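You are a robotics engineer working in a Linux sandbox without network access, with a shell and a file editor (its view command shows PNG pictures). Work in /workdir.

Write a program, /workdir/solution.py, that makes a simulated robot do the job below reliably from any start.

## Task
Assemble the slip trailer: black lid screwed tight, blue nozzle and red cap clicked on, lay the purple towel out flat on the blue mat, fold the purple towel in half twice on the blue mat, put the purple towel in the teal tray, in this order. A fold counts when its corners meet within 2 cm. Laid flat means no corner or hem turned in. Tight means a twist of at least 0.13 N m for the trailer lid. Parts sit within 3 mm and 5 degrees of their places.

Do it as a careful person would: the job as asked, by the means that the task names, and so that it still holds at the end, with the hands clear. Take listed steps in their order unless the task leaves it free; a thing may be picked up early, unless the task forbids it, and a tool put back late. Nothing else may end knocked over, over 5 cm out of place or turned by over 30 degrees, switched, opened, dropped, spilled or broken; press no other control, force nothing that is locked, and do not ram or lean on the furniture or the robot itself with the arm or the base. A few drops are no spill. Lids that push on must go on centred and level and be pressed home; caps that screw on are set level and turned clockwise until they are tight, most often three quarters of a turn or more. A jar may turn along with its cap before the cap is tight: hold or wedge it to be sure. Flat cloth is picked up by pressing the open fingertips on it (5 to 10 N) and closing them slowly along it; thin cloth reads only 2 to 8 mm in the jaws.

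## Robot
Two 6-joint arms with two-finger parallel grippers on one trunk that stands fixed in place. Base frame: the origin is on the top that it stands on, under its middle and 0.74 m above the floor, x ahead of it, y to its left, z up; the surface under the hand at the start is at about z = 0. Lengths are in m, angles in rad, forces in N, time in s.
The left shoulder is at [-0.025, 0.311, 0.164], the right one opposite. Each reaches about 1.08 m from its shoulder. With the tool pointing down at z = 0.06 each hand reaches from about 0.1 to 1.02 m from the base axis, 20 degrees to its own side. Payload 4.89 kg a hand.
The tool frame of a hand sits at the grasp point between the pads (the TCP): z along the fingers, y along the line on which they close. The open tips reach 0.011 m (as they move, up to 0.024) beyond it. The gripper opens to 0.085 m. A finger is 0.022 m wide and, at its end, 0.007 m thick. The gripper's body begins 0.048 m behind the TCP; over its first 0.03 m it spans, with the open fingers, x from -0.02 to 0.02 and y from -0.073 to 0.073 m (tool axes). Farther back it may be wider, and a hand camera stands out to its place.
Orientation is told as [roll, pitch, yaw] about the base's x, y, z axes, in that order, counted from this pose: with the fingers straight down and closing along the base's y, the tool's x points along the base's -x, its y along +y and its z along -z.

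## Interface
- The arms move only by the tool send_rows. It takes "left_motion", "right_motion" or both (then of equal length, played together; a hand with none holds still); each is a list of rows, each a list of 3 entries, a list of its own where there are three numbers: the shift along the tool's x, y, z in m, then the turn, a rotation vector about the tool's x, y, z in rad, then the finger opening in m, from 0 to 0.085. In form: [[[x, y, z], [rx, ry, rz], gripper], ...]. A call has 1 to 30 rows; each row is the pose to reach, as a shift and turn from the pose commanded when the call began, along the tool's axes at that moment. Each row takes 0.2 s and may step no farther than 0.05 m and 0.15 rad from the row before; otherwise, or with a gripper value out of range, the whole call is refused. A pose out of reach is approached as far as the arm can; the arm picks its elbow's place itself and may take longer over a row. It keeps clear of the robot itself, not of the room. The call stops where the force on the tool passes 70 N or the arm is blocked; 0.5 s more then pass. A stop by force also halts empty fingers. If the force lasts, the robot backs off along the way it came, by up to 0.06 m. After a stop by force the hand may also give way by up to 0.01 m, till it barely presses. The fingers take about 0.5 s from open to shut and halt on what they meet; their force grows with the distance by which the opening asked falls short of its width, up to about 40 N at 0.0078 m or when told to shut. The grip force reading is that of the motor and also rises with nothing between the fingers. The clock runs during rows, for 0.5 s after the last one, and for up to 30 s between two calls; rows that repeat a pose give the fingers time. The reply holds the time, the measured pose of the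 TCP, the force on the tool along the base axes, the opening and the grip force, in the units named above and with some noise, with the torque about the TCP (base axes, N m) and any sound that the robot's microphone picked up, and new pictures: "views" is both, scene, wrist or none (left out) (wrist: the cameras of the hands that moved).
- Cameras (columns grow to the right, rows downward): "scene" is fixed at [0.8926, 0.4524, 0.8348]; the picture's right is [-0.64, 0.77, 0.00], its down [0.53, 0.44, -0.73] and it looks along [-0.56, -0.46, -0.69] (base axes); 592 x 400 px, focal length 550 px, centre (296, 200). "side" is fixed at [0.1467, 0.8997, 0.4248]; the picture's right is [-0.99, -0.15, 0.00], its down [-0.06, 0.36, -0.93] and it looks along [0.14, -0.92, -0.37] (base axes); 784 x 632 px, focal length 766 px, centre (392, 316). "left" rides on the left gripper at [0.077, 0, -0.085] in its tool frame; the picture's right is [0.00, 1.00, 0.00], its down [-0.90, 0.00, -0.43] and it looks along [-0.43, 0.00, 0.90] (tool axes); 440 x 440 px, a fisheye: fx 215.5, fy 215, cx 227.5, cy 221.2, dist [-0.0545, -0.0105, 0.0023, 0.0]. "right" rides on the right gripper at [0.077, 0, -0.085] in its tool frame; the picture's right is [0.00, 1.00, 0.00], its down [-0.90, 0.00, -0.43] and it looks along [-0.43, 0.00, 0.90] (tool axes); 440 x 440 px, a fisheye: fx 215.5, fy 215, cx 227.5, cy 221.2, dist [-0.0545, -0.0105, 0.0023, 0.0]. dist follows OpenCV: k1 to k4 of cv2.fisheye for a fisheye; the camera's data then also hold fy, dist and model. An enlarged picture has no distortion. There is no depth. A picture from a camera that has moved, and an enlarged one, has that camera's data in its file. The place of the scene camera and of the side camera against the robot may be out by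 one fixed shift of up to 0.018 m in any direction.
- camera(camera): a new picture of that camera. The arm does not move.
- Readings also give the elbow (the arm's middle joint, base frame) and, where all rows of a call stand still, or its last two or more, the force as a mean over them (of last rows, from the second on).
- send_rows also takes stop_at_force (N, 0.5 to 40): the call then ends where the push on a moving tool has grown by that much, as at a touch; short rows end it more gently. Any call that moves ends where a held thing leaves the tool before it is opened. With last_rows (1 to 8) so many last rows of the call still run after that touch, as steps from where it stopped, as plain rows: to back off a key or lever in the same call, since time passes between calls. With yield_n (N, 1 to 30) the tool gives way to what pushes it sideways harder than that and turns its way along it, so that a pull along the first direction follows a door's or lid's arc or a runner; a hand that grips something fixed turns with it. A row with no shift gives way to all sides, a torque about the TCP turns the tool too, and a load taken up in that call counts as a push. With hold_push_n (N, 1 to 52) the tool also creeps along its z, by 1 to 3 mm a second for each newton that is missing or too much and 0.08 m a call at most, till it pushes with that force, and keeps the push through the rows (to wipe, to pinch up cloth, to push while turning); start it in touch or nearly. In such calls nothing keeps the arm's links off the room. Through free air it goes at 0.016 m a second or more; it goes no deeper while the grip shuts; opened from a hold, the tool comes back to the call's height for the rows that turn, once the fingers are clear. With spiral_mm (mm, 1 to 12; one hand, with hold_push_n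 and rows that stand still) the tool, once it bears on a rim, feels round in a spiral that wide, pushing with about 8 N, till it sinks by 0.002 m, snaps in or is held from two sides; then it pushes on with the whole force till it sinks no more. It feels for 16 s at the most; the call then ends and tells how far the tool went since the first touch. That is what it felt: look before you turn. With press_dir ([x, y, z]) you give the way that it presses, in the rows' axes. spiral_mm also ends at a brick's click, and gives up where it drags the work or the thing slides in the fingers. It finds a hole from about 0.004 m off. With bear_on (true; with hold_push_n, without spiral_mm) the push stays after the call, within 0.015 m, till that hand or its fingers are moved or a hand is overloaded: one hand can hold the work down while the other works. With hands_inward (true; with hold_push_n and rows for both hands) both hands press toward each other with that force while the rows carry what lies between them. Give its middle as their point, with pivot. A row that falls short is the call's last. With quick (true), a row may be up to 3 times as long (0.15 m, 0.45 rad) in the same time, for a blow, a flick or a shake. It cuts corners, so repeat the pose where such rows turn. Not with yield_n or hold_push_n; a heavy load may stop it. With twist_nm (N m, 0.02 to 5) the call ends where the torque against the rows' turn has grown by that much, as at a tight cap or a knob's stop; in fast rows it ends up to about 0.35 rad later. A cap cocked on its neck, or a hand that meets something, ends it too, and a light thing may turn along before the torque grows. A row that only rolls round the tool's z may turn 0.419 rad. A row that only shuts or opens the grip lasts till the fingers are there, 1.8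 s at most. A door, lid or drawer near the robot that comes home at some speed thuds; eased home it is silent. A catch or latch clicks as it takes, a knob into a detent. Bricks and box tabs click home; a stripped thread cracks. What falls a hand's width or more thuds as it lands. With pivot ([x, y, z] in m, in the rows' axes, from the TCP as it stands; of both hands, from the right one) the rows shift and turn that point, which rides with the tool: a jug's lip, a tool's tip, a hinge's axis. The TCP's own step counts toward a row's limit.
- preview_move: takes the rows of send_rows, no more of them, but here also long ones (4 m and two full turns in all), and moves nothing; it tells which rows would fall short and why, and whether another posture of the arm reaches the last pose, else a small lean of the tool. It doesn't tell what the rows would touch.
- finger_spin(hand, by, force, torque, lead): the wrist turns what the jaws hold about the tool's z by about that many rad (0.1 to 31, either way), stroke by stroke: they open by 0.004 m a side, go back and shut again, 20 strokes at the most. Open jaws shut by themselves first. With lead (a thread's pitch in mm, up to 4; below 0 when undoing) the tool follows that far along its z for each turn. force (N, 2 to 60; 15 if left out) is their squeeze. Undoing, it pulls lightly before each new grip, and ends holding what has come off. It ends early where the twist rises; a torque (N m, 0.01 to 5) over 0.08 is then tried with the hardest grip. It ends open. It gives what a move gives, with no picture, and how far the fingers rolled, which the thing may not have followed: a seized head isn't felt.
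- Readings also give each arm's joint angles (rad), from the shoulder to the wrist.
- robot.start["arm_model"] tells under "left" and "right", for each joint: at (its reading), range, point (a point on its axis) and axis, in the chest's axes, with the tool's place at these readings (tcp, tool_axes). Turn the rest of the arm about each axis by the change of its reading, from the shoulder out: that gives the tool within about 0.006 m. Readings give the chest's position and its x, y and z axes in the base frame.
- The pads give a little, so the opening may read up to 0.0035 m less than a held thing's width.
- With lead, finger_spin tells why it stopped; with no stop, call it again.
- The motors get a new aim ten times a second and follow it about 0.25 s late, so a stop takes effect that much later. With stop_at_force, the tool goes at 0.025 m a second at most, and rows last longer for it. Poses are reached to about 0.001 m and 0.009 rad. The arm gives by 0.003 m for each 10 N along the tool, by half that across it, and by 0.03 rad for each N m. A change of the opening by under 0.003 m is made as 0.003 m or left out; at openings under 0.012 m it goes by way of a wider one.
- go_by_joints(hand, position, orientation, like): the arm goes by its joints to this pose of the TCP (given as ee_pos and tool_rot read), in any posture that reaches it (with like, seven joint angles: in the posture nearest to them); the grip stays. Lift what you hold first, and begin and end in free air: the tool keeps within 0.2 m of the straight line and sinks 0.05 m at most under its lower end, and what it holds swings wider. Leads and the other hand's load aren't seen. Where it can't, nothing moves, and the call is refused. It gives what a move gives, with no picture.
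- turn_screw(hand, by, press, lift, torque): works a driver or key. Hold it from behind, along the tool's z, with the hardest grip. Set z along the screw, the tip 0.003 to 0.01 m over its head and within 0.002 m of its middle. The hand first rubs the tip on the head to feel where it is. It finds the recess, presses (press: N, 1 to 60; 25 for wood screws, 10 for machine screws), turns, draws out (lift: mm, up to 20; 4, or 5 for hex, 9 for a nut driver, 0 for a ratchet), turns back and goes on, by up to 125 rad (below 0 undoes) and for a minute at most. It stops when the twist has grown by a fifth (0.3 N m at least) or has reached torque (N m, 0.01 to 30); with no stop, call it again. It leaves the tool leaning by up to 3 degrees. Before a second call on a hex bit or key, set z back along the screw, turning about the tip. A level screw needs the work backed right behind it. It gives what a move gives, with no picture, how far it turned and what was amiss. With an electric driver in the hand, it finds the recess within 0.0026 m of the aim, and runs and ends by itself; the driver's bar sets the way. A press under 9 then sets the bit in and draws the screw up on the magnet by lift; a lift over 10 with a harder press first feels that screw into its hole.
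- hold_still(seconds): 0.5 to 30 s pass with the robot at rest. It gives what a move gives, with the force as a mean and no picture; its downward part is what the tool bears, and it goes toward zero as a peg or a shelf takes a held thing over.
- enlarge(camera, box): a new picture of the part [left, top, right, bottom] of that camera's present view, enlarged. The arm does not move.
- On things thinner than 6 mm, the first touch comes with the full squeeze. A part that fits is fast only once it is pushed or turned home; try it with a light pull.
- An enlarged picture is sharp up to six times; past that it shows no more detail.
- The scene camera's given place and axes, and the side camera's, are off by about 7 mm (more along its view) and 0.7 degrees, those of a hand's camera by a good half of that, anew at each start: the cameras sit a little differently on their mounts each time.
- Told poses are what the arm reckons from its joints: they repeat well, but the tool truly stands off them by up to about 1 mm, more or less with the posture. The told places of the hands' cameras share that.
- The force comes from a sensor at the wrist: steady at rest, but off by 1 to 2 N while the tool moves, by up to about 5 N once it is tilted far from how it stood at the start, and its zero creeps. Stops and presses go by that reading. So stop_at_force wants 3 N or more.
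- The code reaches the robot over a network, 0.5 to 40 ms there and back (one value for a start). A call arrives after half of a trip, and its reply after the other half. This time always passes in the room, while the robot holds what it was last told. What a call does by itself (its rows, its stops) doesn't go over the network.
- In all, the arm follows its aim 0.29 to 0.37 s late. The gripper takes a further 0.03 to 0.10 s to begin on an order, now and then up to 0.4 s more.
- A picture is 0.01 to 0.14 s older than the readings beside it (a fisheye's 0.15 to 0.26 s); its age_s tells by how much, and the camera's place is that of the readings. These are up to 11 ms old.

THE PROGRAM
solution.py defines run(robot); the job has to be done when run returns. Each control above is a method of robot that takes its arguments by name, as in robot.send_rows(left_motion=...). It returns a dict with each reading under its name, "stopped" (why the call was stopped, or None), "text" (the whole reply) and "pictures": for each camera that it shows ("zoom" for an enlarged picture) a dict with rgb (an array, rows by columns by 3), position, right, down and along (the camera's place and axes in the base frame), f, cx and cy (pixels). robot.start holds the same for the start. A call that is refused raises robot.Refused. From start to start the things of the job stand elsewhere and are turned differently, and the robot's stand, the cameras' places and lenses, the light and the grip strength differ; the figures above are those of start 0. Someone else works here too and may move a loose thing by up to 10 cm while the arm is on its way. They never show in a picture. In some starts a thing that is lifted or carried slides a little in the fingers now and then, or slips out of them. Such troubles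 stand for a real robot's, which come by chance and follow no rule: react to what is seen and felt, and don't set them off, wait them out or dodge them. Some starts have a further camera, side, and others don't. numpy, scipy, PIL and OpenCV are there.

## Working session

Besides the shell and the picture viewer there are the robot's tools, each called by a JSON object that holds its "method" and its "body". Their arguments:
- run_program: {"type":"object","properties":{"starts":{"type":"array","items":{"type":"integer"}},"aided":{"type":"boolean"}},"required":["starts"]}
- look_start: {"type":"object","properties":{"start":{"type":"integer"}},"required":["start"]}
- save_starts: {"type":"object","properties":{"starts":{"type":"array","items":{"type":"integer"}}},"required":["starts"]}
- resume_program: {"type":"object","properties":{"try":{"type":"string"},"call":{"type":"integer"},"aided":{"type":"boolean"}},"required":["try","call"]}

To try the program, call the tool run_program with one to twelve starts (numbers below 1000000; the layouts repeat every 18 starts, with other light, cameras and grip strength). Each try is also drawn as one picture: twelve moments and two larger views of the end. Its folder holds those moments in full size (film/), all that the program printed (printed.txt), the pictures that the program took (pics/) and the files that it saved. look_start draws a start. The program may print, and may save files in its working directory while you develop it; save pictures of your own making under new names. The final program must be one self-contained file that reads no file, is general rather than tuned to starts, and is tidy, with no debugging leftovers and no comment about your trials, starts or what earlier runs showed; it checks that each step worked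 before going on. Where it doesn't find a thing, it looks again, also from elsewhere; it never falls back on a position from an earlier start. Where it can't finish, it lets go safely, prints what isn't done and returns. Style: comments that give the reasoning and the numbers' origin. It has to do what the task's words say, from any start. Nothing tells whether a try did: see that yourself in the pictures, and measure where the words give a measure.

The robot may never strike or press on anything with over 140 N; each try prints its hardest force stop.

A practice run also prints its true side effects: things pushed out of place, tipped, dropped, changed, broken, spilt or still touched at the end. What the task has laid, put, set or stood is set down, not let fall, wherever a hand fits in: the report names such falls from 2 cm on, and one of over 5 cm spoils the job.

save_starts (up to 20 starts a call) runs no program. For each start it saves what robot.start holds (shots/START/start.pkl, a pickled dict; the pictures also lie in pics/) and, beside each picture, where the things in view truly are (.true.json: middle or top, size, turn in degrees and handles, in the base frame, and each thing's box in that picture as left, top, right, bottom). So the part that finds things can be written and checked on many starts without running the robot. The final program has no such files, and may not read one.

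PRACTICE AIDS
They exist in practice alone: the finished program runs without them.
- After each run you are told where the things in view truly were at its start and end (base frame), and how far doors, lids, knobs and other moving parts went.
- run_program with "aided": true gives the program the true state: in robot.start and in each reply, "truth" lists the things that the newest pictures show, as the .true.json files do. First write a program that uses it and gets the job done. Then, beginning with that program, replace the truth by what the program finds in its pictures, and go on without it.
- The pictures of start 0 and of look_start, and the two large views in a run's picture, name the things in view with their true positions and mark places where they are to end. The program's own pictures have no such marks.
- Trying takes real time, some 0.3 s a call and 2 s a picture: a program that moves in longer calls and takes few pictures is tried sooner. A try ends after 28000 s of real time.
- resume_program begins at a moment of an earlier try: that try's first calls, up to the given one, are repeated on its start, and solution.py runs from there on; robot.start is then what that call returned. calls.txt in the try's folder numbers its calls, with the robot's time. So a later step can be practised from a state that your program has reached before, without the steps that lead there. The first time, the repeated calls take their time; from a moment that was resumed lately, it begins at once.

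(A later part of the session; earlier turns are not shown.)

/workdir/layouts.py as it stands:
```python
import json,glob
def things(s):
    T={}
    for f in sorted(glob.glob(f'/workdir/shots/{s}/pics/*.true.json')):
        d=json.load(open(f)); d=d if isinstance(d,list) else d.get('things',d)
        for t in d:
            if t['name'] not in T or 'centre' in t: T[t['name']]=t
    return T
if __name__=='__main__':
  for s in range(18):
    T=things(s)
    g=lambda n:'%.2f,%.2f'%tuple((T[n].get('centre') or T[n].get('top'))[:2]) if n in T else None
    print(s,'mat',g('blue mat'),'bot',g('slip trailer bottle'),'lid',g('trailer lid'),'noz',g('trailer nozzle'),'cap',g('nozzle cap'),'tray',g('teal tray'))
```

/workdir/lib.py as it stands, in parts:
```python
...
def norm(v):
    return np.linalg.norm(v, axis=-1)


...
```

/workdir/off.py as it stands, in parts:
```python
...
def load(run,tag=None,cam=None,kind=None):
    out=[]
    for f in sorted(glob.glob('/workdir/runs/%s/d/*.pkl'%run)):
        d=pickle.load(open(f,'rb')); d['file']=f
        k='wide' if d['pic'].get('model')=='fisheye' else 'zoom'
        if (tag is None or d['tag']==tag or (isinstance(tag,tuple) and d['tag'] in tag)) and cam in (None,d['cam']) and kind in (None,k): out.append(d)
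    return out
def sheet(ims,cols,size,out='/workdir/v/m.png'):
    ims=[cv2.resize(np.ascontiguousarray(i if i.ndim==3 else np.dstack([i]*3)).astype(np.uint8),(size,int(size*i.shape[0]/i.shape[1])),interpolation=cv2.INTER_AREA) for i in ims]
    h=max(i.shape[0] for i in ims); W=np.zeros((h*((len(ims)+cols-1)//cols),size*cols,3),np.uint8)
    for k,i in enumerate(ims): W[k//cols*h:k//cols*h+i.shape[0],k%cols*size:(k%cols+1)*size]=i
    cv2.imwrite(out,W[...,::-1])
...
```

```bash
cd /workdir && for d in runs/02[89]_* runs/030_* runs/04[5-9]_* runs/05[0-2]_*; do echo "$d: $(grep -hE '^(VARIANT|F1|F2|TRAY|DRAG)|F2 ref' $d/printed.txt | cut -c1-170 | sed -e 's/  */ /g' -e 's/edge.*held/held/' | tr '\n' '|')"; done 2>/dev/null | cut -c1-420
```

```text
runs/028_start0: VARIANT {'opt': 'A', 'kroll': 1.2, 'dd': 25}|F2 ref 2 [0.4 0.299 0.003] others [(0, -32, 4, 0), (1, 6, 6, 7), (3, -2, -4, 29)] xy 38.1 3d 42.5|
runs/028_start11: VARIANT {'opt': 'B', 'kroll': 0.8, 'dd': 55}|F2 ref 3 [0.382 0.25 0.003] others [(0, 3, -2, 19), (1, -2, 11, 14), (2, -4, 8, 8)] xy 13.9 3d 19.3|
runs/028_start18: VARIANT {'opt': 'A', 'kroll': 1.2, 'dd': 50, 'relay': 0}|F2 ref 2 [0.395 0.294 0.003] others [(0, -18, 7, 13), (1, -7, 6, 7), (3, -22, -17, 24)] xy 27.8 3d 36.7|
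runs/028_start2: VARIANT {'opt': 'A', 'kroll': 0, 'dd': 50, 'relay': 0}|F2 ref 2 [0.386 0.319 0.003] others [(0, -13, 46, 0), (1, 2, 13, 1), (3, -15, 29, 18)] xy 47.8 3d 47.8|
runs/028_start3: VARIANT {'opt': 'B', 'kroll': 1.2, 'dd': 90, 'relay': 0.7}|F2 ref 3 [0.382 0.25 0.003] others [(0, 7, -62, 40), (1, 45, 10, 12), (2, -4, 20, 2)] xy 82.7 3d 91.0|
runs/028_start9: VARIANT {'opt': 'B', 'kroll': 1.2, 'dd': 75}|F2 ref 3 [0.376 0.245 0.003] others [(0, 11, 3, 22), (1, 27, 9, 14), (2, 5, 15, 6)] xy 28.5 3d 31.7|
runs/029_start0: VARIANT {'kroll': 0.8, 'roll': 1.05}|edge [0.0084, 0.0081]; F2 ref 3 [0.498 0.143 0.003] others [(0, -3, -1, 24), (1, 13, 0, 12), (2, 8, 2, 6)] xy 16.0 3d 24.2|
runs/029_start13: VARIANT {'kroll': 0.7, 'roll': 1.2}|edge [0.0085, 0.0131]; F2 ref 3 [0.41 0.043 0.003] others [(0, -3, -2, 26), (1, 14, 3, 10), (2, 11, 4, 5)] xy 17.7 3d 26.2|
runs/029_start15: VARIANT {'kroll': 0.9, 'roll': 1.05}|edge [0.0081, 0.0135]; F2 ref 3 [0.448 0.193 0.003] others [(0, -3, 1, 22), (1, 11, 2, 13), (2, 14, -2, 6)] xy 17.3 3d 23.5|
runs/029_start4: VARIANT {'kroll': 0.8, 'roll': 0.85}|edge [0.0084, 0.0129]; F2 ref 3 [0.446 0.098 0.003] others [(0, -2, -1, 25), (1, 14, 2, 12), (2, 9, 3, 6)] xy 16.3 3d 25.1|
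runs/029_start6: VARIANT {'kroll': 0.8, 'roll': 0.6, 'back': 0}|edge [0.0083, 0.0133]; F2 ref 3 [0.494 0.053 0.003] others [(0, 0, -1, 25), (1, 16, 2, 11), (2, 14, 2, 5)] xy 16.3 3d 25.0|
runs/029_start8: VARIANT {'kroll': 0.9, 'roll': 0.85, 'back': 0}|edge [0.0084, 0.0087]; F2 ref 3 [0.495 0.191 0.003] others [(0, 9, -6, 26), (1, 25, 8, 6), (2, 9, 3, 4)] xy 26.2 3d 29.2|
runs/030_start0: VARIANT {'kroll': 0.8, 'flip': {'roll': 0.7, 'back': 0.1, 'zland': 0.028}, 'carry': {'side': 0.09}}|F2 ref 3 [0.508 0.148 0.003] others [(0, -4, -2, 22), (1, 13, -3, 10), (2, 6, 0, 6)] xy 17.0 3d 22.4|TRAY ref 3 [ 0.568 -0.443 0.007] others [(0, 19, -3, 20), (1, 11, -15, 0), (2, 18, 22, 1)] xy 37.7 3d 37.7|
runs/030_start11: VARIANT {'kroll': 0.8, 'flip': {'roll': 0.7, 'back': 0.1, 'g': 0.045}, 'carry': {'roll': 0.5}}|F2 ref 3 [0.507 0.146 0.003] others [(0, -3, -2, 23), (1, 12, 1, 15), (2, 11, 0, 7)] xy 15.3 3d 23.3|TRAY ref 3 [ 0.599 -0.402 0.007] others [(0, 3, -48, 18), (1, 5, -58, 7), (2, 6, -54, 2)] xy 58.2 3d 58.6|
runs/030_start18: VARIANT {'kroll': 0.8, 'flip': {'roll': 0.45, 'back': 0, 'rise': 0.45}, 'carry': {'inset': 0.05, 'g': 0.07, 'side': 0.08, 'run': 0.1}}|F2 ref 3 [0.506 0.149 0.003] others [(0, -1, -2, 26), (1, 15, 3, 11), (2, 11, 3, 6)] xy 16.8 3d 26.1|TRAY ref 3 [ 0.575 -0.299 0.007] others [(0, 8, -134, 6), (1, 6, -148, 0), (2, 10, -59, 0)] xy 148.1 3d 148.1|
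runs/030_start2: VARIANT {'kroll': 0.8, 'over': 3, 'flip': {'roll': 0.7, 'back': 0.1, 'rise': 0.33}, 'carry': {'inset': 0.034, 'g': 0.05}}|F2 ref 3 [0.508 0.148 0.003] others [(0, 8, -2, 21), (1, 21, 10, 11), (2, 7, 4, 5)] xy 23.3 3d 25.7|TRAY ref 3 [ 0.483 -0.256 0.06 ] others [(0, 67, -175, -53), (1, 47, 16, -41), (2, 22, 109, -56)] xy 287.5 3d 287.6|
runs/030_start3: VARIANT {'kroll': 0.8, 'flip': {'roll': 0.7, 'back': 0.1, 'zland': 0.05, 'up': 0.02}, 'carry': {'side': 0.05}}|F2 ref 3 [0.508 0.144 0.003] others [(0, 1, -2, 23), (1, 15, 2, 12), (2, 12, -2, 6)] xy 15.1 3d 23.1|TRAY ref 3 [ 0.523 -0.262 0.01 ] others [(0, -9, -176, 26), (1, -4, -179, 2), (2, 0, -154, -3)] xy 179.0 3d 179.1|
runs/030_start9: VARIANT {'kroll': 0.8, 'flip': {'roll': 0.7, 'back': 0.1, 'tug': 0.01}, 'carry': {}}|F2 ref 3 [0.508 0.148 0.003] others [(0, -3, -2, 26), (1, 14, -1, 11), (2, 10, 0, 5)] xy 17.0 3d 26.2|TRAY ref 3 [ 0.516 -0.309 0.007] others [(0, -16, -151, 14), (1, -19, -160, 0), (2, -8, -121, 0)] xy 161.1 3d 161.1|
runs/045_start11: VARIANT {'W': 0.184}|F1 103 [13. 5. 7.] [11. 7. 5.]|F2 123 ref 3 [0.513 0.142 0.003] [(0, -7, 2, 23), (1, 10, 7, 14), (2, 12, 5, 7)] xy 19.2 top 0.031|TRAY 146 ref 3 [ 0.575 -0.443 0.007] [(0, -2, 2, 28), (1, 6, -11, 14), (2, 5, -10, 7)] xy 15.3 top 0.04|
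runs/045_start12: VARIANT last {'W': 0.184, 'spread': 6}|
runs/045_start13: VARIANT {'W': 0.184}|
runs/045_start15: VARIANT {'W': 0.184, 'spread': 6}|F1 104 [11. 0. 6.] [16. 7. 16.]|F2 124 ref 3 [0.463 0.191 0.003] [(0, -1, -8, 24), (1, 14, -2, 10), (2, 12, 0, 5)] xy 16.2 top 0.032|TRAY 147 ref 3 [ 0.428 -0.378 0.007] [(0, -14, -7, 20), (1, -8, -20, 7), (2, -4, -16, 3)] xy 21.5 top 0.041|
runs/045_start6: VARIANT {'W': 0.184}|F1 103 [13. 1. 7.] [13. 8. 5.]|F2 124 ref 3 [0.51 0.055 0.003] [(0, 1, -8, 22), (1, 16, -2, 15), (2, 13, 3, 6)] xy 16.3 top 0.034|TRAY 147 ref 3 [ 0.424 -0.519 0.007] [(0, -3, -9, 27), (1, 6, -18, 18), (2, 7, -11, 5)] xy 19.0 top 0.043|
runs/045_start8: VARIANT last {'W': 0.184, 'spread': 6}|F1 105 [5. 4. 9.] [9. 5. 6.]|F2 125 ref 3 [0.516 0.191 0.003] [(0, -12, 3, 24), (1, 7, 7, 14), (2, 6, 5, 8)] xy 19.4 top 0.036|TRAY 148 ref 2 [ 0.566 -0.44 0.007] [(0, 18, 20, 17), (1, 11, 1, 3), (3, 18, 189, 0)] xy 189.9 top 0.054|
runs/046_start8: VARIANT {'g': 0.06, 'roll': 0.4}|F2 2 B[6,5,8] C[7,7,14] D[-12,3,24] xy 19.4 top 0.036|
runs/047_start8: VARIANT {'g': 0.06, 'roll': 0.4}|F2 2 B[6,5,8] C[7,7,14] D[-12,3,24] xy 19.4 top 0.036|
runs/048_start0: VARIANT {'g': 0.072, 'roll': 0.4}|F1 100 [4. 9. 6.] [ 7. 0. 16.]|F2 121 B[4,9,5] C[7,6,10] D[-18,6,24] xy 25.0 top 0.038|TRAY 144 B[4,5,4] C[9,5,10] D[-15,8,21] xy 24.0 top 0.035|
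runs/048_start1: VARIANT {'g': 0.072, 'roll': 0.55, 'drag': 0.04}|F1 100 [10. 4. 7.] [9. 9. 7.]|F2 121 B[9,4,6] C[8,0,17] D[-12,-5,28] xy 22.8 top 0.04|TRAY 145 B[34,12,0] C[33,13,6] D[16,17,21] xy 36.1 top 0.041|
runs/048_start10: VARIANT {'g': 0.06, 'roll': 0.4, 'drag': 0.04}|F1 100 [ 2. 30. 2.] [3. 2. 6.]|F2 122 B[2,30,0] C[25,31,0] D[7,30,13] xy 39.8 top 0.036|TRAY 145 B[-8,-11,0] C[12,19,-1] D[-2,20,24] xy 35.5 top 0.047|
runs/048_start12: VARIANT {'g': 0.072, 'roll': 0.55}|F1 99 [-1. 25. 2.] [ 0. 4. 10.]|F2 120 B[-2,25,0] C[11,23,4] D[-11,20,22] xy 25.5 top 0.037|TRAY 143 B[62,74,0] C[73,77,3] D[48,78,26] xy 106.1 top 0.056|
runs/048_start13: VARIANT {'g': 0.072, 'roll': 0.4}|F1 100 [-1. 12. 7.] [1. 1. 6.]|F2 121 B[-2,12,5] C[12,14,15] D[-6,10,23] xy 18.4 top 0.034|TRAY 144 B[-4,20,2] C[12,31,16] D[-6,27,23] xy 33.2 top 0.039|
runs/048_start2: VARIANT {'g': 0.06, 'roll': 0.4}|F1 99 [15. 2. 5.] [12. 3. 5.]|F2 121 B[14,3,6] C[15,2,15] D[0,-2,25] xy 15.5 top 0.036|TRAY 144 B[15,6,11] C[20,4,21] D[6,1,33] xy 20.1 top 0.041|
runs/048_start3: VARIANT {'g': 0.072, 'roll': 0.55}|F1 99 [ 5. 10. 6.] [3. 5. 5.]|F2 123 B[4,10,6] C[9,9,18] D[-9,6,22] xy 18.2 top 0.036|TRAY 146 B[3,15,11] C[11,17,22] D[-8,16,32] xy 20.2 top 0.04|
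runs/048_start4: VARIANT {'g': 0.072, 'roll': 0.4, 'drag': 0.04}|F1 100 [10. 9. 7.] [10. 5. 5.]|F2 121 B[9,9,7] C[8,6,15] D[-14,3,31] xy 23.8 top 0.036|TRAY 144 B[8,8,5] C[7,6,11] D[-17,9,22] xy 24.7 top 0.04|
runs/048_start7: VARIANT {'g': 0.06, 'roll': 0.55}|F1 99 [10. 3. 8.] [12. 1. 17.]|F2 120 B[10,3,5] C[25,3,7] D[14,1,24] xy 25.2 top 0.035|TRAY 143 B[93,28,0] C[107,41,2] D[92,45,14] xy 114.6 top 0.063|
runs/048_start9: VARIANT {'g': 0.06, 'roll': 0.55, 'drag': 0.04}|F1 101 [8. 9. 7.] [8. 5. 3.]|F2 122 B[8,8,6] C[10,8,18] D[-10,1,29] xy 21.2 top 0.032|TRAY 145 B[52,78,0] C[57,88,8] D[33,91,14] xy 105.0 top 0.056|
runs/049_start10: VARIANT {}|
runs/050_start0: VARIANT {'g': 0.082, 'roll': 0.33, 'hold': [6, 11, 17]}|F1 97 [4. 9. 7.] [5. 2. 7.]|F2 118 B[4,8,5] C[14,14,12] D[-5,8,26] xy 19.9 top 0.036|DRAG 144 B[4,9,5] C[14,15,12] D[-4,9,24] xy 20.5 top 0.036|TRAY 165 B[2,10,4] C[11,13,9] D[-12,12,16] xy 23.2 top 0.038|
runs/050_start10: VARIANT {'g': 0.082, 'roll': 0.33, 'hold': [7, 13, 20], 'kroll': 1.0}|
runs/050_start12: VARIANT {'g': 0.082, 'roll': 0.4, 'hold': [8, 16, 24], 'kroll': 1.0}|
runs/050_start13: VARIANT {'g': 0.082, 'roll': 0.33, 'hold': [7, 13, 20]}|
runs/050_start2: VARIANT {'g': 0.072, 'roll': 0.4, 'hold': [7, 13, 20]}|F1 97 [14. 2. 6.] [16. 6. 16.]|F2 119 B[13,2,5] C[12,-3,11] D[-6,-8,25] xy 21.5 top 0.037|DRAG 145 B[13,2,5] C[13,-3,10] D[-5,-7,25] xy 20.1 top 0.036|TRAY 166 B[13,1,3] C[12,-1,9] D[-7,-1,21] xy 19.3 top 0.038|
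runs/050_start3: VARIANT {'g': 0.072, 'roll': 0.4, 'hold': [6, 11, 17], 'kroll': 1.0}|
runs/050_start7: VARIANT {'g': 0.072, 'roll': 0.4, 'hold': [7, 13, 20], 'kroll': 1.0}|
runs/050_start9: VARIANT {'g': 0.072, 'roll': 0.33, 'hold': [8, 16, 24]}|F1 99 [7. 8. 6.] [8. 4. 5.]|F2 121 B[6,8,5] C[17,7,16] D[-1,0,26] xy 19.3 top 0.035|TRAY 149 B[4,4,5] C[15,4,11] D[-6,0,23] xy 21.6 top 0.031|
runs/051_start2: VARIANT {}|F2 2 B[13,2,5] C[12,-3,11] D[-6,-8,25] xy 21.5 top 0.037|
runs/052_start2: VARIANT {}|F1 2 B[14,2,6] C[-261,0,16] D[-277,-6,0] xy 291.1 top 0.019|F2 48 B[13,3,5] C[16,-5,9] D[-1,-10,25] xy 19.1 top 0.038|
```

```bash
cd /workdir && cat off.py && cat exp/f5.py && cat lg.sh sum.sh && cat fin/c_views.py
```

```text
# offline helpers
import sys,glob,pickle
sys.path.insert(0,'/workdir')
from lib import *
def load(run,tag=None,cam=None,kind=None):
    out=[]
    for f in sorted(glob.glob('/workdir/runs/%s/d/*.pkl'%run)):
        d=pickle.load(open(f,'rb')); d['file']=f
        k='wide' if d['pic'].get('model')=='fisheye' else 'zoom'
        if (tag is None or d['tag']==tag or (isinstance(tag,tuple) and d['tag'] in tag)) and cam in (None,d['cam']) and kind in (None,k): out.append(d)
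    return out
def sheet(ims,cols,size,out='/workdir/v/m.png'):
    ims=[cv2.resize(np.ascontiguousarray(i if i.ndim==3 else np.dstack([i]*3)).astype(np.uint8),(size,int(size*i.shape[0]/i.shape[1])),interpolation=cv2.INTER_AREA) for i in ims]
    h=max(i.shape[0] for i in ims); W=np.zeros((h*((len(ims)+cols-1)//cols),size*cols,3),np.uint8)
    for k,i in enumerate(ims): W[k//cols*h:k//cols*h+i.shape[0],k%cols*size:(k%cols+1)*size]=i
    cv2.imwrite(out,W[...,::-1])
RUNS=['040_start%d'%s for s in (0,4,6,15,19,21,29,32)]
from layouts import things
def world(s):
    class R: start=pickle.load(open('/workdir/shots/%d/start.pkl'%s,'rb'))
    tr=things(s); g=lambda n: vec(*(tr[n].get('centre') or tr[n]['top']))
    T=Table(Arms(R),None); m=g('blue mat') if 'blue mat' in tr else g('purple towel')+vec(.12,-.047,0)
    T.mat=Rectangle(m[0],m[1],0,.48,.55); T.tray=Rectangle(*g('teal tray')[:2],math.radians(tr['teal tray']['yaw']),.29,.23)
    return T,g
import re as _re
def mounts(run):
    l=[l for l in open('/workdir/runs/%s/log.txt'%run) if l.startswith('SURVEY')][0]
    return {h:np.array([float(x) for x in _re.search(r"'%s': array\(\[([^\]]*)\]"%h,l).group(1).split(',')]) for h in HANDS}
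def pic(run,n): return pickle.load(open('/workdir/runs/%s/d/%03d.pkl'%(run,n),'rb'))
def view(run,n):
    d=pic(run,n); return View(d['pic'],mounts(run)[d['cam']])
V={}
def run(robot):
    r=Spy(robot); a=Arms(r); e=Eyes(a); T=Table(a,e); W=Towel(T); V.update(claim()); restore(T,'050_start2')
    o=W.outline(e.wide(LEFT),0.009); show(o); stack(r,'F1')
    crease,corner,far,_=o.corners; ahead,hem=unit(far-corner),unit(crease-corner); across=-left_of(ahead)
    P={hand:Pinch(corner+inset*hem-0.006*ahead,-ahead,heading(side*across),0.056,0.12,2) for hand,inset,side in ((LEFT,0.022,1),(RIGHT,0.172,-1))}
    for h,p in P.items(): a.travel(h,p.pose(0.106),p.gap)
    a.move({h:p.pose(0.026) for h,p in P.items()},seconds=1.2)
    for h,p in P.items(): a.settle(h,p.pose(0.026),0.001); a.touch(h,0.036)
    def look(tag):
        t=tips_of(a.pose(LEFT)); e.close(LEFT,t+0.015*Y,0.055); C=np.array(r.truth['purple towel']['own_corners']); print(tag,'C',np.round(1e3*(C[1]-t)),'D',np.round(1e3*(C[0]-t)),'A',np.round(1e3*C[3,:2]),a.gap(LEFT))
    look('down'); tr={h:p.closing(a.pose(h)) for h,p in P.items()}; last={h:a.pose(h) for h in HANDS}
    for k0,k1 in ((0,4),(4,6),(6,20)):
        a.send({h:[(Pose(a.pose(h).p+q.p-last[h].p,a.pose(h).R),g) for q,g in tr[h][k0:k1]] for h in HANDS},hold_push_n=10); last={h:tr[h][k0:k1][-1][0] for h in HANDS}; look('close')
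    def turning(start,s):
        foot=flat(tips_of(start)); span=TOWEL_WIDTH-2*(foot-corner)@ahead
        return with_tips_at(foot+ahead*span*(1-math.cos(math.pi*s))/2+UP*(0.006+0.032*s+0.42*span*math.sin(math.pi*s)),leaning(ahead,0.82*s)@start.R)
    S={h:a.pose(h) for h in HANDS}
    for s0,s1 in ((0,.3),(.3,.65),(.65,1)):
        W.sweep({h:(lambda s,h=h: turning(S[h],s0+s*(s1-s0))) for h in HANDS},2); look('flip')
    a.send({h:[(raised(a.pose(h),0.006),0.045)]*2 for h in HANDS}); look('open')
    for k in range(3): a.shift(HANDS,(0.07*ahead+0.03*UP)/3,seconds=0.8); look('away')
    a.shift(HANDS,0.1*UP); W.park(RIGHT); side_view(W,(corner+3*far)/4+0.015*UP); stack(r,'F2')
#!/bin/bash
# lg.sh RUN FROM TO : compact log lines for calls FROM..TO
awk -v a=$2 -v b=$3 '{ if ($1 ~ /^[0-9]+$/) n=$1; if (n>=a && n<=b && $2!="preview") print }' /workdir/runs/$1/log.txt | sed -e 's/; the commanded pose.*//' -e 's/stopped in row/row/' -e 's/(right hand): //' -e "s/'//g" -e 's/, /,/g' -e 's/0\./\./g' | cut -c1-${4:-190}
#!/bin/bash
# sum.sh RUN : grips of every start of a batch
for d in /workdir/runs/$1_start*; do echo -n "${d##*start}: "; grep -h -E "PINCH|LIFTED|DRAGF" $d/log.txt | sed -e 's/np.float64//g' | tr '\n' '|' | sed -E 's/(\.[0-9]{4})[0-9]+/\1/g; s/PINCH//g; s/[][ ]//g; s/([(,])0\./\1./g'; echo; done
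# ---------------------------------------------------------------------------------------------
# Pictures
# ---------------------------------------------------------------------------------------------

CAMERA_PLACE = vec(0.077, 0, -0.085)  # in the tool frame, as told
CAMERA_AXES = np.array([[0, 1, 0], [-0.903, 0, -0.43], [-0.43, 0, 0.903]]).T


class View:
    """A picture and the camera that took it. `mount` is how far the camera truly sits off its
    told place: a shift and a rotation vector along its own axes."""

    def __init__(self, picture, mount=np.zeros(6)):
        self.picture = picture
        self.rgb = picture["rgb"]
        axes = np.array([picture["right"], picture["down"], picture["along"]], float).T
        self.position = picture["position"] + axes @ mount[:3]
        self.axes = axes @ turn(mount[3:])
        self.focal = vec(picture["f"], picture.get("fy", picture["f"]))
        self.middle = vec(picture["cx"], picture["cy"]) - 0.5  # told from the first pixel's edge
        self.bend = picture["dist"] if picture.get("model") == "fisheye" else None

    def colours(self):
        """Red over green and blue over green, as logarithms, and the brightness. The two ratios
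        hardly change with light and shadow; the 10 keeps the grain of dark pixels out of them."""
        soft = cv2.GaussianBlur(self.rgb.astype(np.float32), (0, 0), 0.8)
        red, green, blue = np.moveaxis(np.log(soft + 10), 2, 0)
        return red - green, blue - green, soft.max(axis=2)

    def ground(self):
        """For each pixel, the place on the table that lies behind it."""
        rows, columns = np.indices(self.rgb.shape[:2])
        return self.on_level(np.stack([columns, rows], -1))

    def project(self, points):
        local = (points - self.position) @ self.axes
        if self.bend is None:
            return self.middle + self.focal * local[..., :2] / np.maximum(local[..., 2:], 1e-6)
        radius = norm(local[..., :2]) + 1e-12
        angle = np.arctan2(radius, local[..., 2])
        bent = angle * (1 + sum(k * angle ** (2 * n + 2) for n, k in enumerate(self.bend)))
        return self.middle + self.focal * local[..., :2] * (bent / radius)[..., None]

    def on_level(self, pixels, height=0.0):
        """Where the rays through these pixels meet a level plane."""
        plane = (np.asarray(pixels, float) - self.middle) / self.focal
        if self.bend is not None:
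            plane = cv2.fisheye.undistortPoints(
                plane.reshape(-1, 1, 2), np.eye(3), np.asarray(self.bend, float)).reshape(plane.shape)
        rays = np.concatenate([plane, np.ones_like(plane[..., :1])], -1) @ self.axes.T
        reach = (height - self.position[2]) / np.minimum(rays[..., 2:], -1e-3)
        return self.position + reach * rays


def grown(mask, pixels):
    return cv2.dilate(mask.astype(np.uint8), np.ones((2 * pixels + 1,) * 2, np.uint8)) > 0


def cleaned(mask, pixels=1):
    """The mask without what is thinner than 2 * pixels + 1."""
    return grown(~grown(~mask, pixels), pixels)


def crossings(score, near):
    """The places within the mask `near` where `score` passes zero, to a fraction of a pixel."""
    found = []
    for image, mask, order in ((score, near, [1, 0]), (score.T, near.T, [0, 1])):
        rows, columns = np.nonzero((image[:-1] * image[1:] < 0) & mask[:-1] & mask[1:])
        before, after = image[rows, columns], image[rows + 1, columns]
        found.append(np.column_stack([rows + before / (before - after), columns])[:, order])
    return np.concatenate(found)


def sample(image, pixels):
    """The image's values at these places."""
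    columns, rows = np.moveaxis(np.round(pixels).astype(int), -1, 0)
    return image[rows.clip(0, image.shape[0] - 1), columns.clip(0, image.shape[1] - 1)]


def thinned(points, count):
    return points[:: max(1, len(points) // count)]


def patches(mask, smallest=12):
    """The outer contours of the mask's patches, the largest first."""
    contours, _ = cv2.findContours(mask.astype(np.uint8), cv2.RETR_EXTERNAL, cv2.CHAIN_APPROX_NONE)
    contours = [c[:, 0] for c in contours if cv2.contourArea(c) >= smallest]
    return sorted(contours, key=cv2.contourArea, reverse=True)


# The two colour ratios of the things, as the hand cameras show them (red, blue):
#   table (0.1, -0.35)   mat (-0.35, 0.27)   towel (0.35, 0.5)   tray (-1.2, 0)
#   nozzle (-0.9, 0.55)   cap (1.4, -0.35)   bottle (0, -0.12)
# The limits below lie about halfway between a thing and what may be next to it.

def is_table(view):
    red, blue, light = view.colours
    return (blue < -0.2) & (abs(red - 0.1) < 0.2) & (light > 50)


def is_mat(view):
    red, blue, light = view.colours
    return (red < -0.12) & (blue > 0.12) & (blue > -0.35 * red) & (light > 50)


def is_tray(view):
    red, blue, light = view.colours
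    return (red < -0.35) & (abs(blue) < -0.25 * red) & (blue < 0.2) & (light > 30)


def is_towel(view):
    red, blue, light = view.colours
    return (red > 0.03) & (blue > 0.18) & (blue > 0.75 * red) & (light > 30)


def mat_rim(view):
    """Pixels where the mat borders on the bare table."""
    red, blue, _ = view.colours
    mat, table = cleaned(is_mat(view), 2), cleaned(is_table(view), 2)
    if not mat.any() or not table.any():
        return np.zeros((0, 2))
    tint = blue - red
    halfway = (np.median(tint[mat]) + np.median(tint[table])) / 2
    return thinned(crossings(tint - halfway, grown(mat, 3) & grown(table, 3)), 300)


def forgiving(misses, scale):
    """Misses for a least-squares fit in which those far above `scale` count for little."""
    return np.sign(misses) * scale * np.sqrt(np.log1p((misses / scale) ** 2))


def calibrate(views, mat):
    """The mount of a hand camera, and the mat, that best explain the mat's edges in all views.

    The camera sits some 4 mm and 0.4 degrees off its told place, more than the lid's thread
    forgives. That error turns with the hand and the mat does not, which tells the two apart."""
    rims = [mat_rim(view) for view in views]
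    start = np.concatenate([np.zeros(6), mat, [0]])
    # How far off each may be: the mount, the mat, and the pixels by which blur moves an edge.
    spread = vec(0.004, 0.004, 0.006, 0.007, 0.007, 0.007, 0.02, 0.02, 0.05, 0.02, 0.02, 0.5)

    def misses(values):
        parts = []
        for view, rim in zip(views, rims):
            view = View(view.picture, values[:6])
            points = view.on_level(rim)
            pixel = norm(points - view.position) ** 2 / view.position[2] / view.focal[0]
            parts.append(Rectangle(*values[6:11]).outside(points) / pixel + values[11])
        return np.concatenate(parts)

    values = start
    for scale in (8.0, 2.0, 0.6):
        values = least_squares(lambda v: np.append(forgiving(misses(v), scale), (v - start) / spread),
                               values, x_scale=spread).x
    return values[:6], Rectangle(*values[6:11]), np.median(abs(misses(values)))


class Eyes:
    """The two hand cameras. The fixed ones are too far away, and the arms hide much from them."""

    def __init__(self, arms):
        self.arms = arms
        self.mount = {hand: np.zeros(6) for hand in HANDS}

    def wide(self, hand):
        self.arms.wait()  # a picture is up to 0.26 s older than the pose that comes with it
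        return View(self.arms.robot.camera(camera=hand)["pictures"][hand], self.mount[hand])

    def close(self, hand, point, radius, wait=True):
        """An enlarged picture of what lies within `radius` of `point`."""
        if wait:
            self.arms.wait()
        pose = self.arms.pose(hand)
        right, below, along = (pose.R @ CAMERA_AXES).T
        lens = dict(self.arms.robot.start["pictures"][hand]) if "pictures" in self.arms.robot.start and hand in self.arms.robot.start["pictures"] else dict(rgb=np.zeros((440,440,3)),f=215.5,fy=215,cx=227.5,cy=221.2,dist=[-0.0545,-0.0105,0.0023,0],model='fisheye')
        lens.update(position=pose.p + pose.R @ CAMERA_PLACE, right=right, down=below, along=along)
        view = View(lens, self.mount[hand])
        size = view.rgb.shape[0]
        half = np.clip(view.focal[0] * math.atan(radius / norm(point - view.position)), 25, 110)
        u, v = np.clip(view.project(point), half, size - half)
        box = [int(round(edge)) for edge in (u - half, v - half, u + half, v + half)]
        reply = self.arms.robot.enlarge(camera=hand, box=box)
        return View(reply["pictures"]["zoom"], self.mount[hand])
```

```bash
cd /workdir && cat runs/052_start2/printed.txt && python3 -c "
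from off import *
L=load('052_start2',kind='zoom'); print(len(L)); sheet([d['pic']['rgb'] for d in L],4,400)"; python3 -c "
import json
t=json.load(open('/workdir/shots/0/pics/'+[f for f in __import__('os').listdir('/workdir/shots/0/pics') if 'scene.true' in f][0]))
print([x for x in (t if isinstance(t,list) else t['things']) if 'towel' in x['name']])"
```

```text
VARIANT {}
F1 2 B[14,2,6] C[-261,0,16] D[-277,-6,0] xy 291.1 top 0.019
down C [-9. 16. 22.] D [-26.  11.   3.] A [518. 147.] 0.0564
close C [-2. 14. 35.] D [-17.  11.   2.] A [512. 150.] 0.0403
close C [ 6. 11. 37.] D [-10.  10.   1.] A [512. 150.] 0.0273
close C [-4. 14. 35.] D [-3. 10.  2.] A [510. 151.] 0.0071
flip C [ 4. 14. 34.] D [-2. 10.  2.] A [510. 151.] 0.0065
flip C [14. 15. 31.] D [-1. 10.  3.] A [510. 151.] 0.0065
flip C [22. 15. 26.] D [ 0. 10.  4.] A [510. 151.] 0.0065
open C [38. 13. 16.] D [ 4. -1. 19.] A [510. 151.] 0.0456
away C [23.  5.  0.] D [ 8.  1. -2.] A [510. 151.] 0.0456
away C [ 16.  15. -53.] D [ -1.  10. -37.] A [510. 151.] 0.0456
away C [ -7.  15. -62.] D [-24.  10. -46.] A [510. 151.] 0.0456
F2 48 B[13,3,5] C[16,-5,9] D[-1,-10,25] xy 19.1 top 0.038
12
[{'name': 'purple towel', 'centre': [0.3, 0.172, 0.021], 'corners': [[0.402, 0.115, 0.003], [0.369, 0.257, 0.012], [0.239, 0.245, 0.012], [0.239, 0.075, 0.003]], 'top_z': 0.062, 'own_corners': [[0.219, 0.154, 0.003], [0.323, 0.248, 0.004], [0.432, 0.155, 0.003], [0.239, 0.075, 0.003]], 'lies_open': 0.29, 'box': [319, 232, 431, 324]}]
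```

View /workdir/v/m.png

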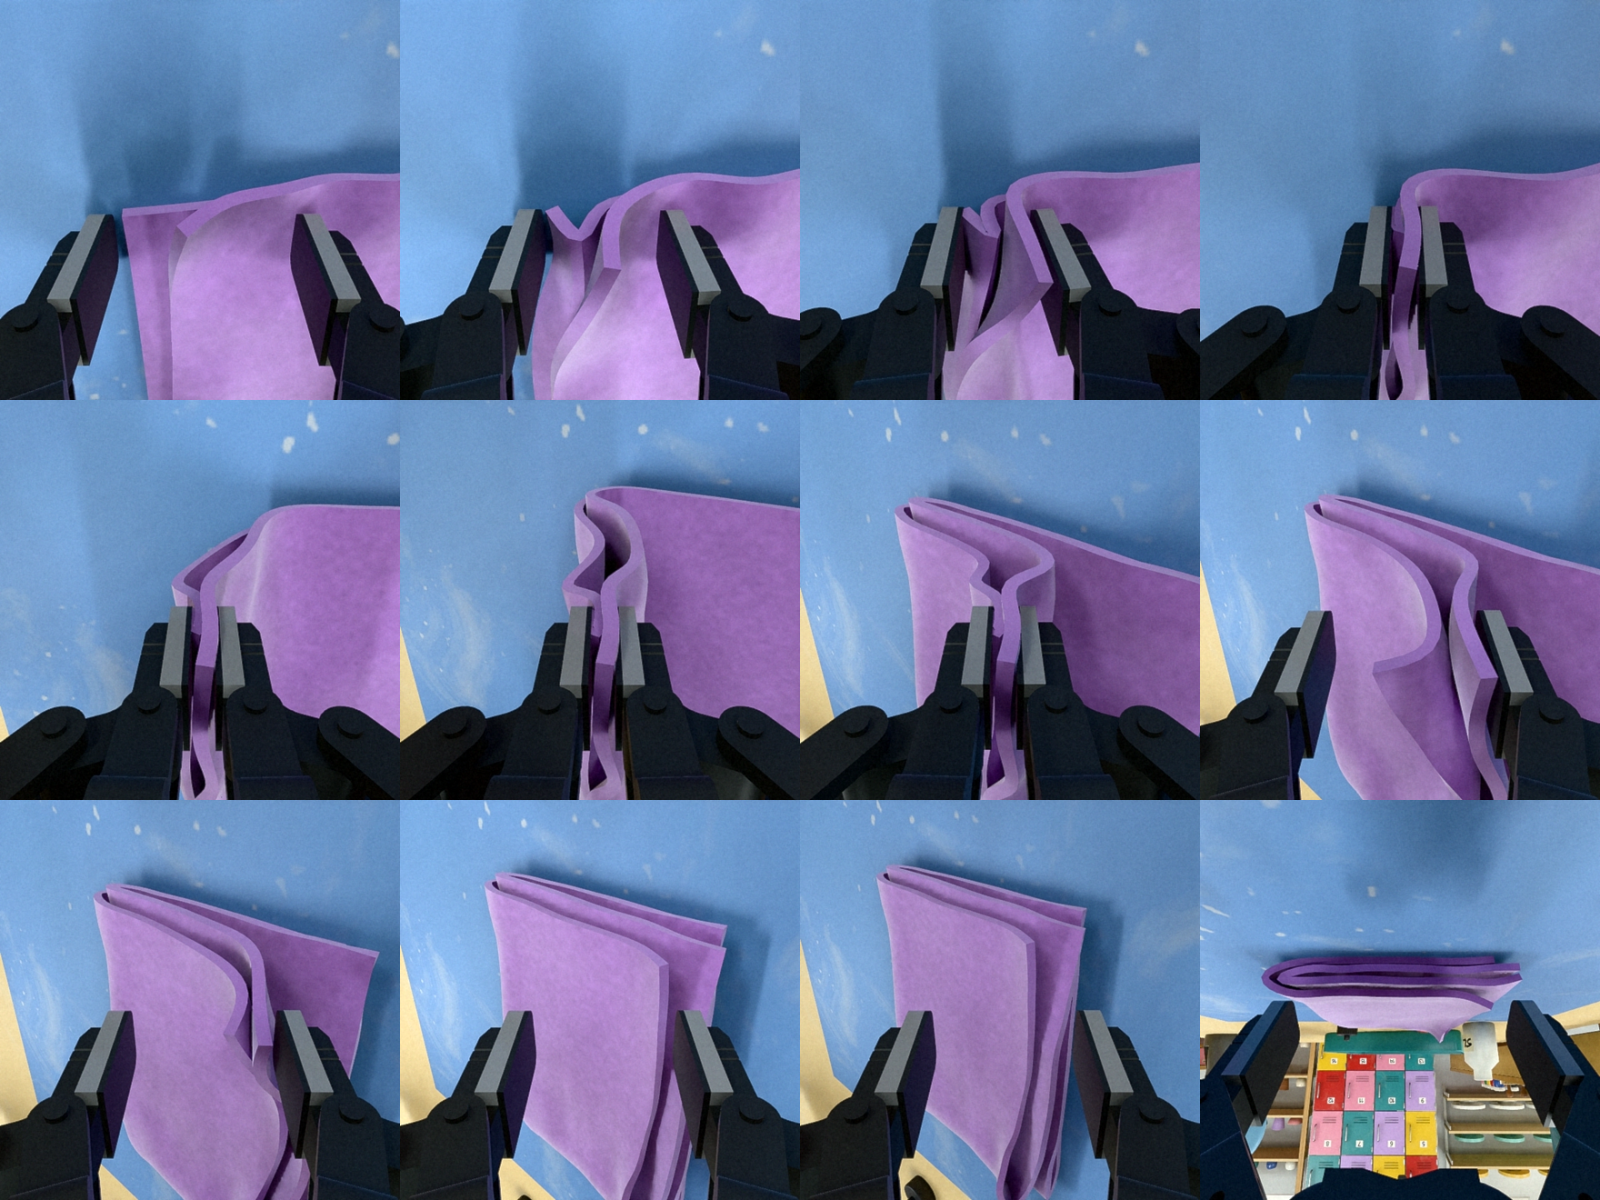

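```bash
cd /workdir && python3 -c "
from off import *
L=load('052_start2',kind='zoom'); M=load('051_start2',kind='zoom'); print([d['file'][-7:] for d in M])
ims=[L[-1]['pic']['rgb'][130:270,40:380][::-1]]+[d['pic']['rgb'][130:270,40:380][::-1] for d in M[:2]]
ims=[(255*(i/255.)**0.6) for i in ims]
ims=[cv2.resize(i,None,fx=3,fy=3,interpolation=cv2.INTER_CUBIC).clip(0,255) for i in ims]
sheet(ims,1,1020)"
```

```text
['006.pkl', '011.pkl', '026.pkl', '040.pkl']
```

View /workdir/v/m.png

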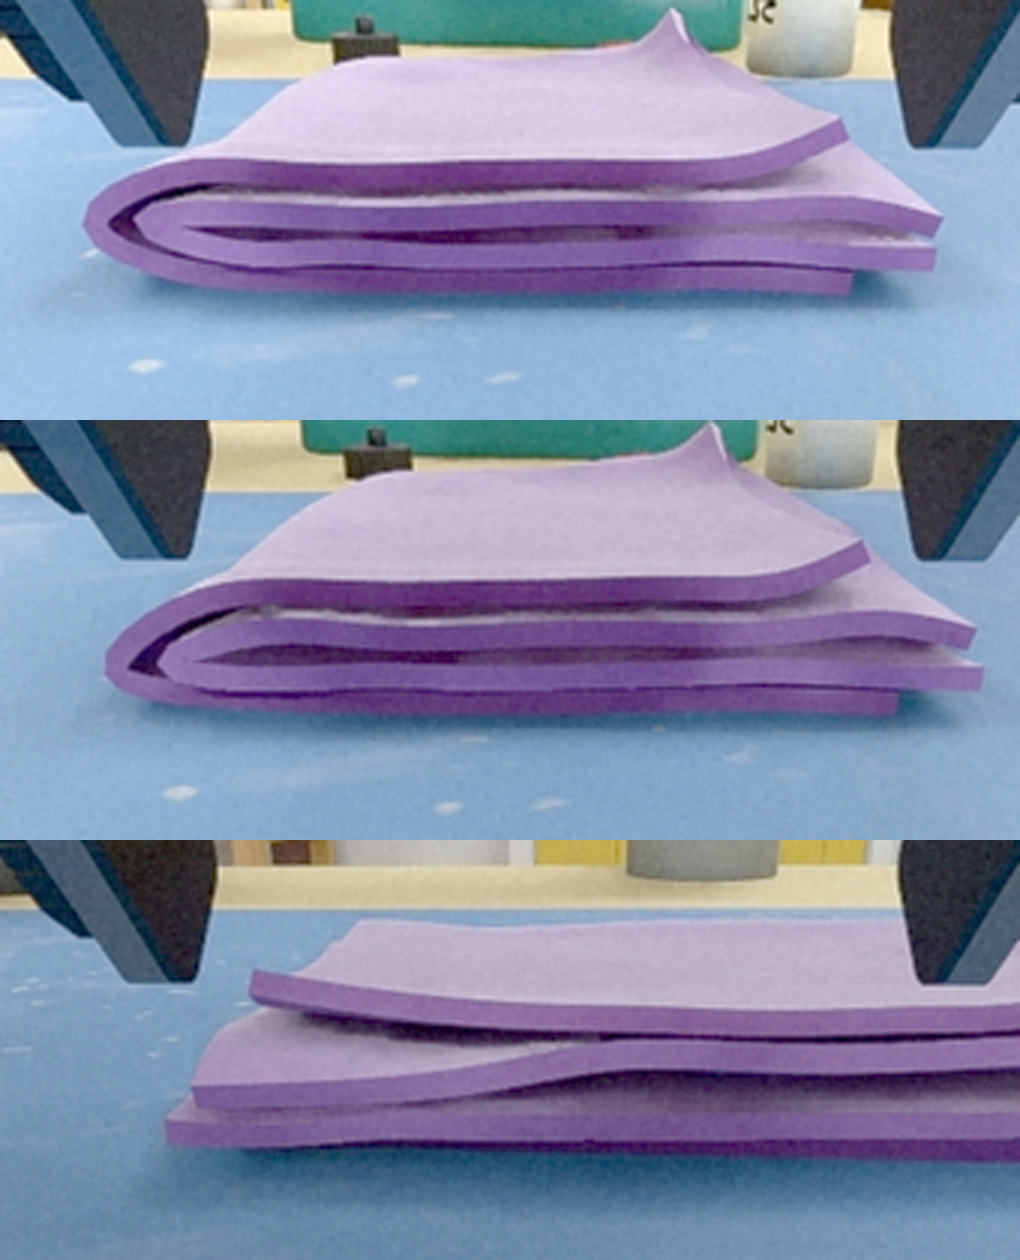

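```bash
cd /workdir && cat > /tmp/an.py <<'E'
import glob,re,ast,numpy as np,sys
for d in sorted(sum([glob.glob('/workdir/runs/%s_*'%r) for r in sys.argv[1:]],[])):
    L=open(d+'/log.txt').read().replace('np.float64','').split('\n')
    T={}
    for i,l in enumerate(L):
        if l.startswith('TRUTH'):
            tag=l.split()[1]; T.setdefault(tag,np.array(ast.literal_eval(l[l.index('[['):l.index(']]')+2]))*1e3)
    O=[np.array(ast.literal_eval(l[l.index('[['):l.index(']]')+2]))*1e3 for l in L if l.startswith('OUTLINE')]
    F=[l for l in L if l.startswith('FLIP')]
    if 'F2' not in T or not F: continue
    f=[float(x)*1e3 for x in re.findall(r'\((-?[\d.]+)\)',F[0])]
    a,b=T['f1'],T['F2']; o=O[1]
    print(d[-12:],'AD %.0f BC %.0f'%(np.linalg.norm((a[3]-a[0])[:2]),np.linalg.norm((a[2]-a[1])[:2])),'s %.0f'%(a[2]-a[3])[0],'corner-D',(o[1]-a[0])[:2].round(),'far-B',(o[2]-a[2])[:2].round(),'foot',np.round(f),'slide',(b[3]-a[3])[:2].round(),'| D-A %.0f C-A %.0f'%((b[0]-b[3])[0],(b[1]-b[3])[0]),'aim %.0f'%(o[1][0]+266-b[3][0]))
E
python3 /tmp/an.py 045 048 050
```

```text
s/048_start0 AD 277 BC 274 s 4 corner-D [2. 2.] far-B [-4.  6.] foot [48. 45.] slide [-5.  4.] | D-A -18 C-A 7 aim -4
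s/048_start1 AD 274 BC 275 s 10 corner-D [ 2. 12.] far-B [-1.  4.] foot [48. 55.] slide [-3.  2.] | D-A -12 C-A 8 aim -3
/048_start10 AD 275 BC 274 s 2 corner-D [3. 3.] far-B [-2.  3.] foot [45. 38.] slide [-3.  2.] | D-A 7 C-A 25 aim -3
/048_start12 AD 279 BC 277 s -1 corner-D [-0.  7.] far-B [-3.  4.] foot [46. 42.] slide [-6.  2.] | D-A -11 C-A 11 aim -6
/048_start13 AD 279 BC 277 s -1 corner-D [2. 7.] far-B [-3.  6.] foot [47. 44.] slide [-8.  4.] | D-A -6 C-A 12 aim -3
s/048_start2 AD 274 BC 277 s 15 corner-D [5. 6.] far-B [-3.  6.] foot [46. 50.] slide [-5.  2.] | D-A 0 C-A 15 aim 2
s/048_start3 AD 275 BC 277 s 5 corner-D [2. 7.] far-B [-1.  5.] foot [47. 41.] slide [-5.  3.] | D-A -9 C-A 9 aim -2
s/048_start4 AD 275 BC 275 s 10 corner-D [3. 6.] far-B [-1.  2.] foot [48. 56.] slide [-4.  2.] | D-A -14 C-A 8 aim -2
s/048_start7 AD 276 BC 274 s 10 corner-D [10.  4.] far-B [-1.  2.] foot [47. 45.] slide [-4.  2.] | D-A 14 C-A 25 aim 4
s/048_start9 AD 275 BC 275 s 8 corner-D [3. 5.] far-B [-3.  1.] foot [47. 48.] slide [-4.  2.] | D-A -10 C-A 10 aim -2
s/050_start0 AD 277 BC 276 s 4 corner-D [2. 4.] far-B [-3.  6.] foot [44. 40.] slide [-8.  3.] | D-A -5 C-A 14 aim -1
s/050_start2 AD 277 BC 275 s 14 corner-D [ 3. 11.] far-B [-4.  5.] foot [45. 50.] slide [-7.  4.] | D-A -6 C-A 12 aim -1
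s/050_start9 AD 277 BC 276 s 7 corner-D [5. 7.] far-B [-2.  4.] foot [42. 39.] slide [-5.  3.] | D-A -1 C-A 17 aim -1
```

```bash
cd /workdir && for d in runs/030_*; do grep -hE 'F1|held|F2' $d/printed.txt | sed -e 's/  */ /g' | cut -c1-200; done; ./lg.sh 052_start2 10 22 230; grep -h "^[0-9]* [lr] " runs/048_start13/log.txt | awk '$1>=108 && $1<=113' | cut -c1-200
```

```text
pinch r 0.0041; pinch l 0.0043; F1 B-A [ 6. -1. 7.] C-D [10. -3. 18.] [0.514 0.145 0.003]
edge [0.0081, 0.0081]; held ref 3 [0.508 0.148 0.003] others [(0, -38, -2, 25), (1, -15, -5, 46), (2, 6, -1, 9)] xy 44.0 3d 48.6
F2 ref 3 [0.508 0.148 0.003] others [(0, -4, -2, 22), (1, 13, -3, 10), (2, 6, 0, 6)] xy 17.0 3d 22.4
pinch r 0.0041; pinch l 0.0044; F1 B-A [12. 0. 6.] C-D [13. 5. 6.] [0.512 0.143 0.003]
edge [0.0071, 0.0122]; held ref 3 [0.507 0.146 0.003] others [(0, -44, -4, 33), (1, -18, 0, 56), (2, 11, 0, 7)] xy 55.1 3d 61.0
F2 ref 3 [0.507 0.146 0.003] others [(0, -3, -2, 23), (1, 12, 1, 15), (2, 11, 0, 7)] xy 15.3 3d 23.3
pinch r 0.004; pinch l 0.004; F1 B-A [11. 3. 6.] C-D [11. 8. 7.] [0.513 0.146 0.003]
edge [0.008, 0.0124]; held ref 3 [0.506 0.148 0.003] others [(0, -40, -3, 35), (1, -16, 1, 61), (2, 11, 4, 5)] xy 51.5 3d 63.1
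F2 ref 3 [0.506 0.149 0.003] others [(0, -1, -2, 26), (1, 15, 3, 11), (2, 11, 3, 6)] xy 16.8 3d 26.1
pinch r 0.004; pinch l 0.004; F1 B-A [7. 4. 8.] C-D [ 8. 10. 5.] [0.515 0.145 0.003]
edge [0.0084, 0.0077]; held ref 3 [0.508 0.148 0.003] others [(0, -35, -5, 36), (1, -8, -2, 57), (2, 7, 4, 8)] xy 43.0 3d 57.6
F2 ref 3 [0.508 0.148 0.003] others [(0, 8, -2, 21), (1, 21, 10, 11), (2, 7, 4, 5)] xy 23.3 3d 25.7
pinch r 0.0044; pinch l 0.0044; F1 B-A [12. -3. 7.] C-D [11. 8. 6.] [0.514 0.143 0.003]
edge [0.0088, 0.01]; held ref 3 [0.508 0.144 0.003] others [(0, -42, -3, 46), (1, -13, 1, 68), (2, 12, -2, 7)] xy 54.0 3d 69.2
F2 ref 3 [0.508 0.144 0.003] others [(0, 1, -2, 23), (1, 15, 2, 12), (2, 12, -2, 6)] xy 15.1 3d 23.1
pinch r 0.0043; pinch l 0.0048; F1 B-A [10. 0. 6.] C-D [8. 4. 9.] [0.514 0.145 0.003]
edge [0.0084, 0.0103]; held ref 3 [0.508 0.148 0.003] others [(0, -43, -4, 37), (1, -14, -2, 58), (2, 9, 0, 6)] xy 52.2 3d 60.7
F2 ref 3 [0.508 0.148 0.003] others [(0, -3, -2, 26), (1, 14, -1, 11), (2, 10, 0, 5)] xy 17.0 3d 26.2
11 enlarge {camera: left,box: [135,145,318,328]} 
12 l t 209.5 [.2718,.1301,.0252] [.119,-.004,-1.564] F [-1.9,-.7,9.0] T [.07,-.01,.02] gap .0403 1.2 {hold_push_n: 10}
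12 r t 209.5 [.277,-.0189,.0254] [-.121,-.002,1.576] F [-3.2,.3,9.7] T [-.03,-.07,-.01] gap .0412 1.5 {hold_push_n: 10}
14 enlarge {camera: left,box: [135,145,318,328]} 
15 l t 211.5 [.2784,.1301,.0263] [.126,-.005,-1.564] F [-.8,1.4,9.0] T [.03,-.09,.04] gap .0273 1.5 {hold_push_n: 10}
15 r t 211.5 [.2844,-.0189,.0267] [-.126,.004,1.576] F [-.2,-1.8,9.6] T [.0,-.13,-.03] gap .0279 1.8 {hold_push_n: 10}
17 enlarge {camera: left,box: [135,145,318,328]} 
18 l t 213.9 [.2879,.1301,.0294] [.12,-.005,-1.562] F [-2.0,-1.6,1.8] T [-.01,-.05,.03] gap .0071 31.8 {hold_push_n: 10}
18 r t 213.9 [.2952,-.0189,.0315] [-.131,.002,1.578] F [.4,-1.3,12.9] T [.11,-.21,.01] gap .0081 39.0 {hold_push_n: 10}
20 enlarge {camera: left,box: [135,145,318,328]} 
21 l t 217.6 [.3299,.1303,.0951] [-.124,.002,-1.564] F [.2,-.7,.0] T [.02,-.09,.0] gap .0065 27.9 
21 r t 217.6 [.3339,-.0192,.0884] [.122,.002,1.576] F [-.3,-.2,-.2] T [.09,-.16,-.03] gap .0077 37.6 
108 l t 216.1 [0.2222, 0.0351, 0.0235] [0.117, 0.003, -1.552] F [0.2, 0.1, 2.0] T [0.01, 0.04, -0.01] gap 0.0564 0.0 {'stop_at_force': 3.0}
109 r t 218.4 [0.2223, -0.1142, 0.024] [-0.122, -0.002, 1.585] F [0.0, 0.0, 1.9] T [0.02, -0.04, 0.0] gap 0.0564 0.5 {'stop_at_force': 3.0}
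110 l t 221.1 [0.247, 0.034, 0.0321] [0.122, -0.002, -1.555] F [-0.2, -1.9, 14.7] T [-0.08, -0.03, 0.02] gap 0.0092 20.4 {'hold_push_n': 10}
110 r t 221.1 [0.2456, -0.1135, 0.0295] [-0.124, -0.003, 1.585] F [-1.4, -0.6, 8.9] T [-0.05, -0.06, -0.01] gap 0.0099 23.6 {'hold_push_n': 10}
111 l t 227.8 [0.4361, 0.0387, 0.0498] [-0.7, 0.002, -1.552] F [2.9, -0.9, 1.7] T [0.03, 0.11, 0.03] gap 0.0085 18.1 
111 r t 227.8 [0.4435, -0.1106, 0.0532] [0.698, 0.002, 1.585] F [-1.2, 1.2, -1.4] T [-0.01, -0.12, 0.11] gap 0.0092 22.3 
112 l t 228.9 [0.436, 0.039, 0.0561] [-0.7, 0.002, -1.552] F [2.6, -0.3, 0.3] T [0.06, 0.27, -0.01] gap 0.0455 0.0 
112 r t 228.9 [0.4433, -0.1106, 0.0591] [0.698, 0.002, 1.585] F [-0.8, 0.3, -2.5] T [0.01, 0.1, 0.08] gap 0.0455 0.0 
113 l t 231.6 [0.5056, 0.0405, 0.085] [-0.7, 0.002, -1.552] F [2.5, -0.4, 0.8] T [0.05, 0.21, 0.0] gap 0.0455 0.0 
113 r t 231.6 [0.5133, -0.1096, 0.0893] [0.698, 0.002, 1.585] F [-1.1, 0.5, -2.0] T [-0.01, 0.03, 0.09] gap 0.0453 0.1 
```

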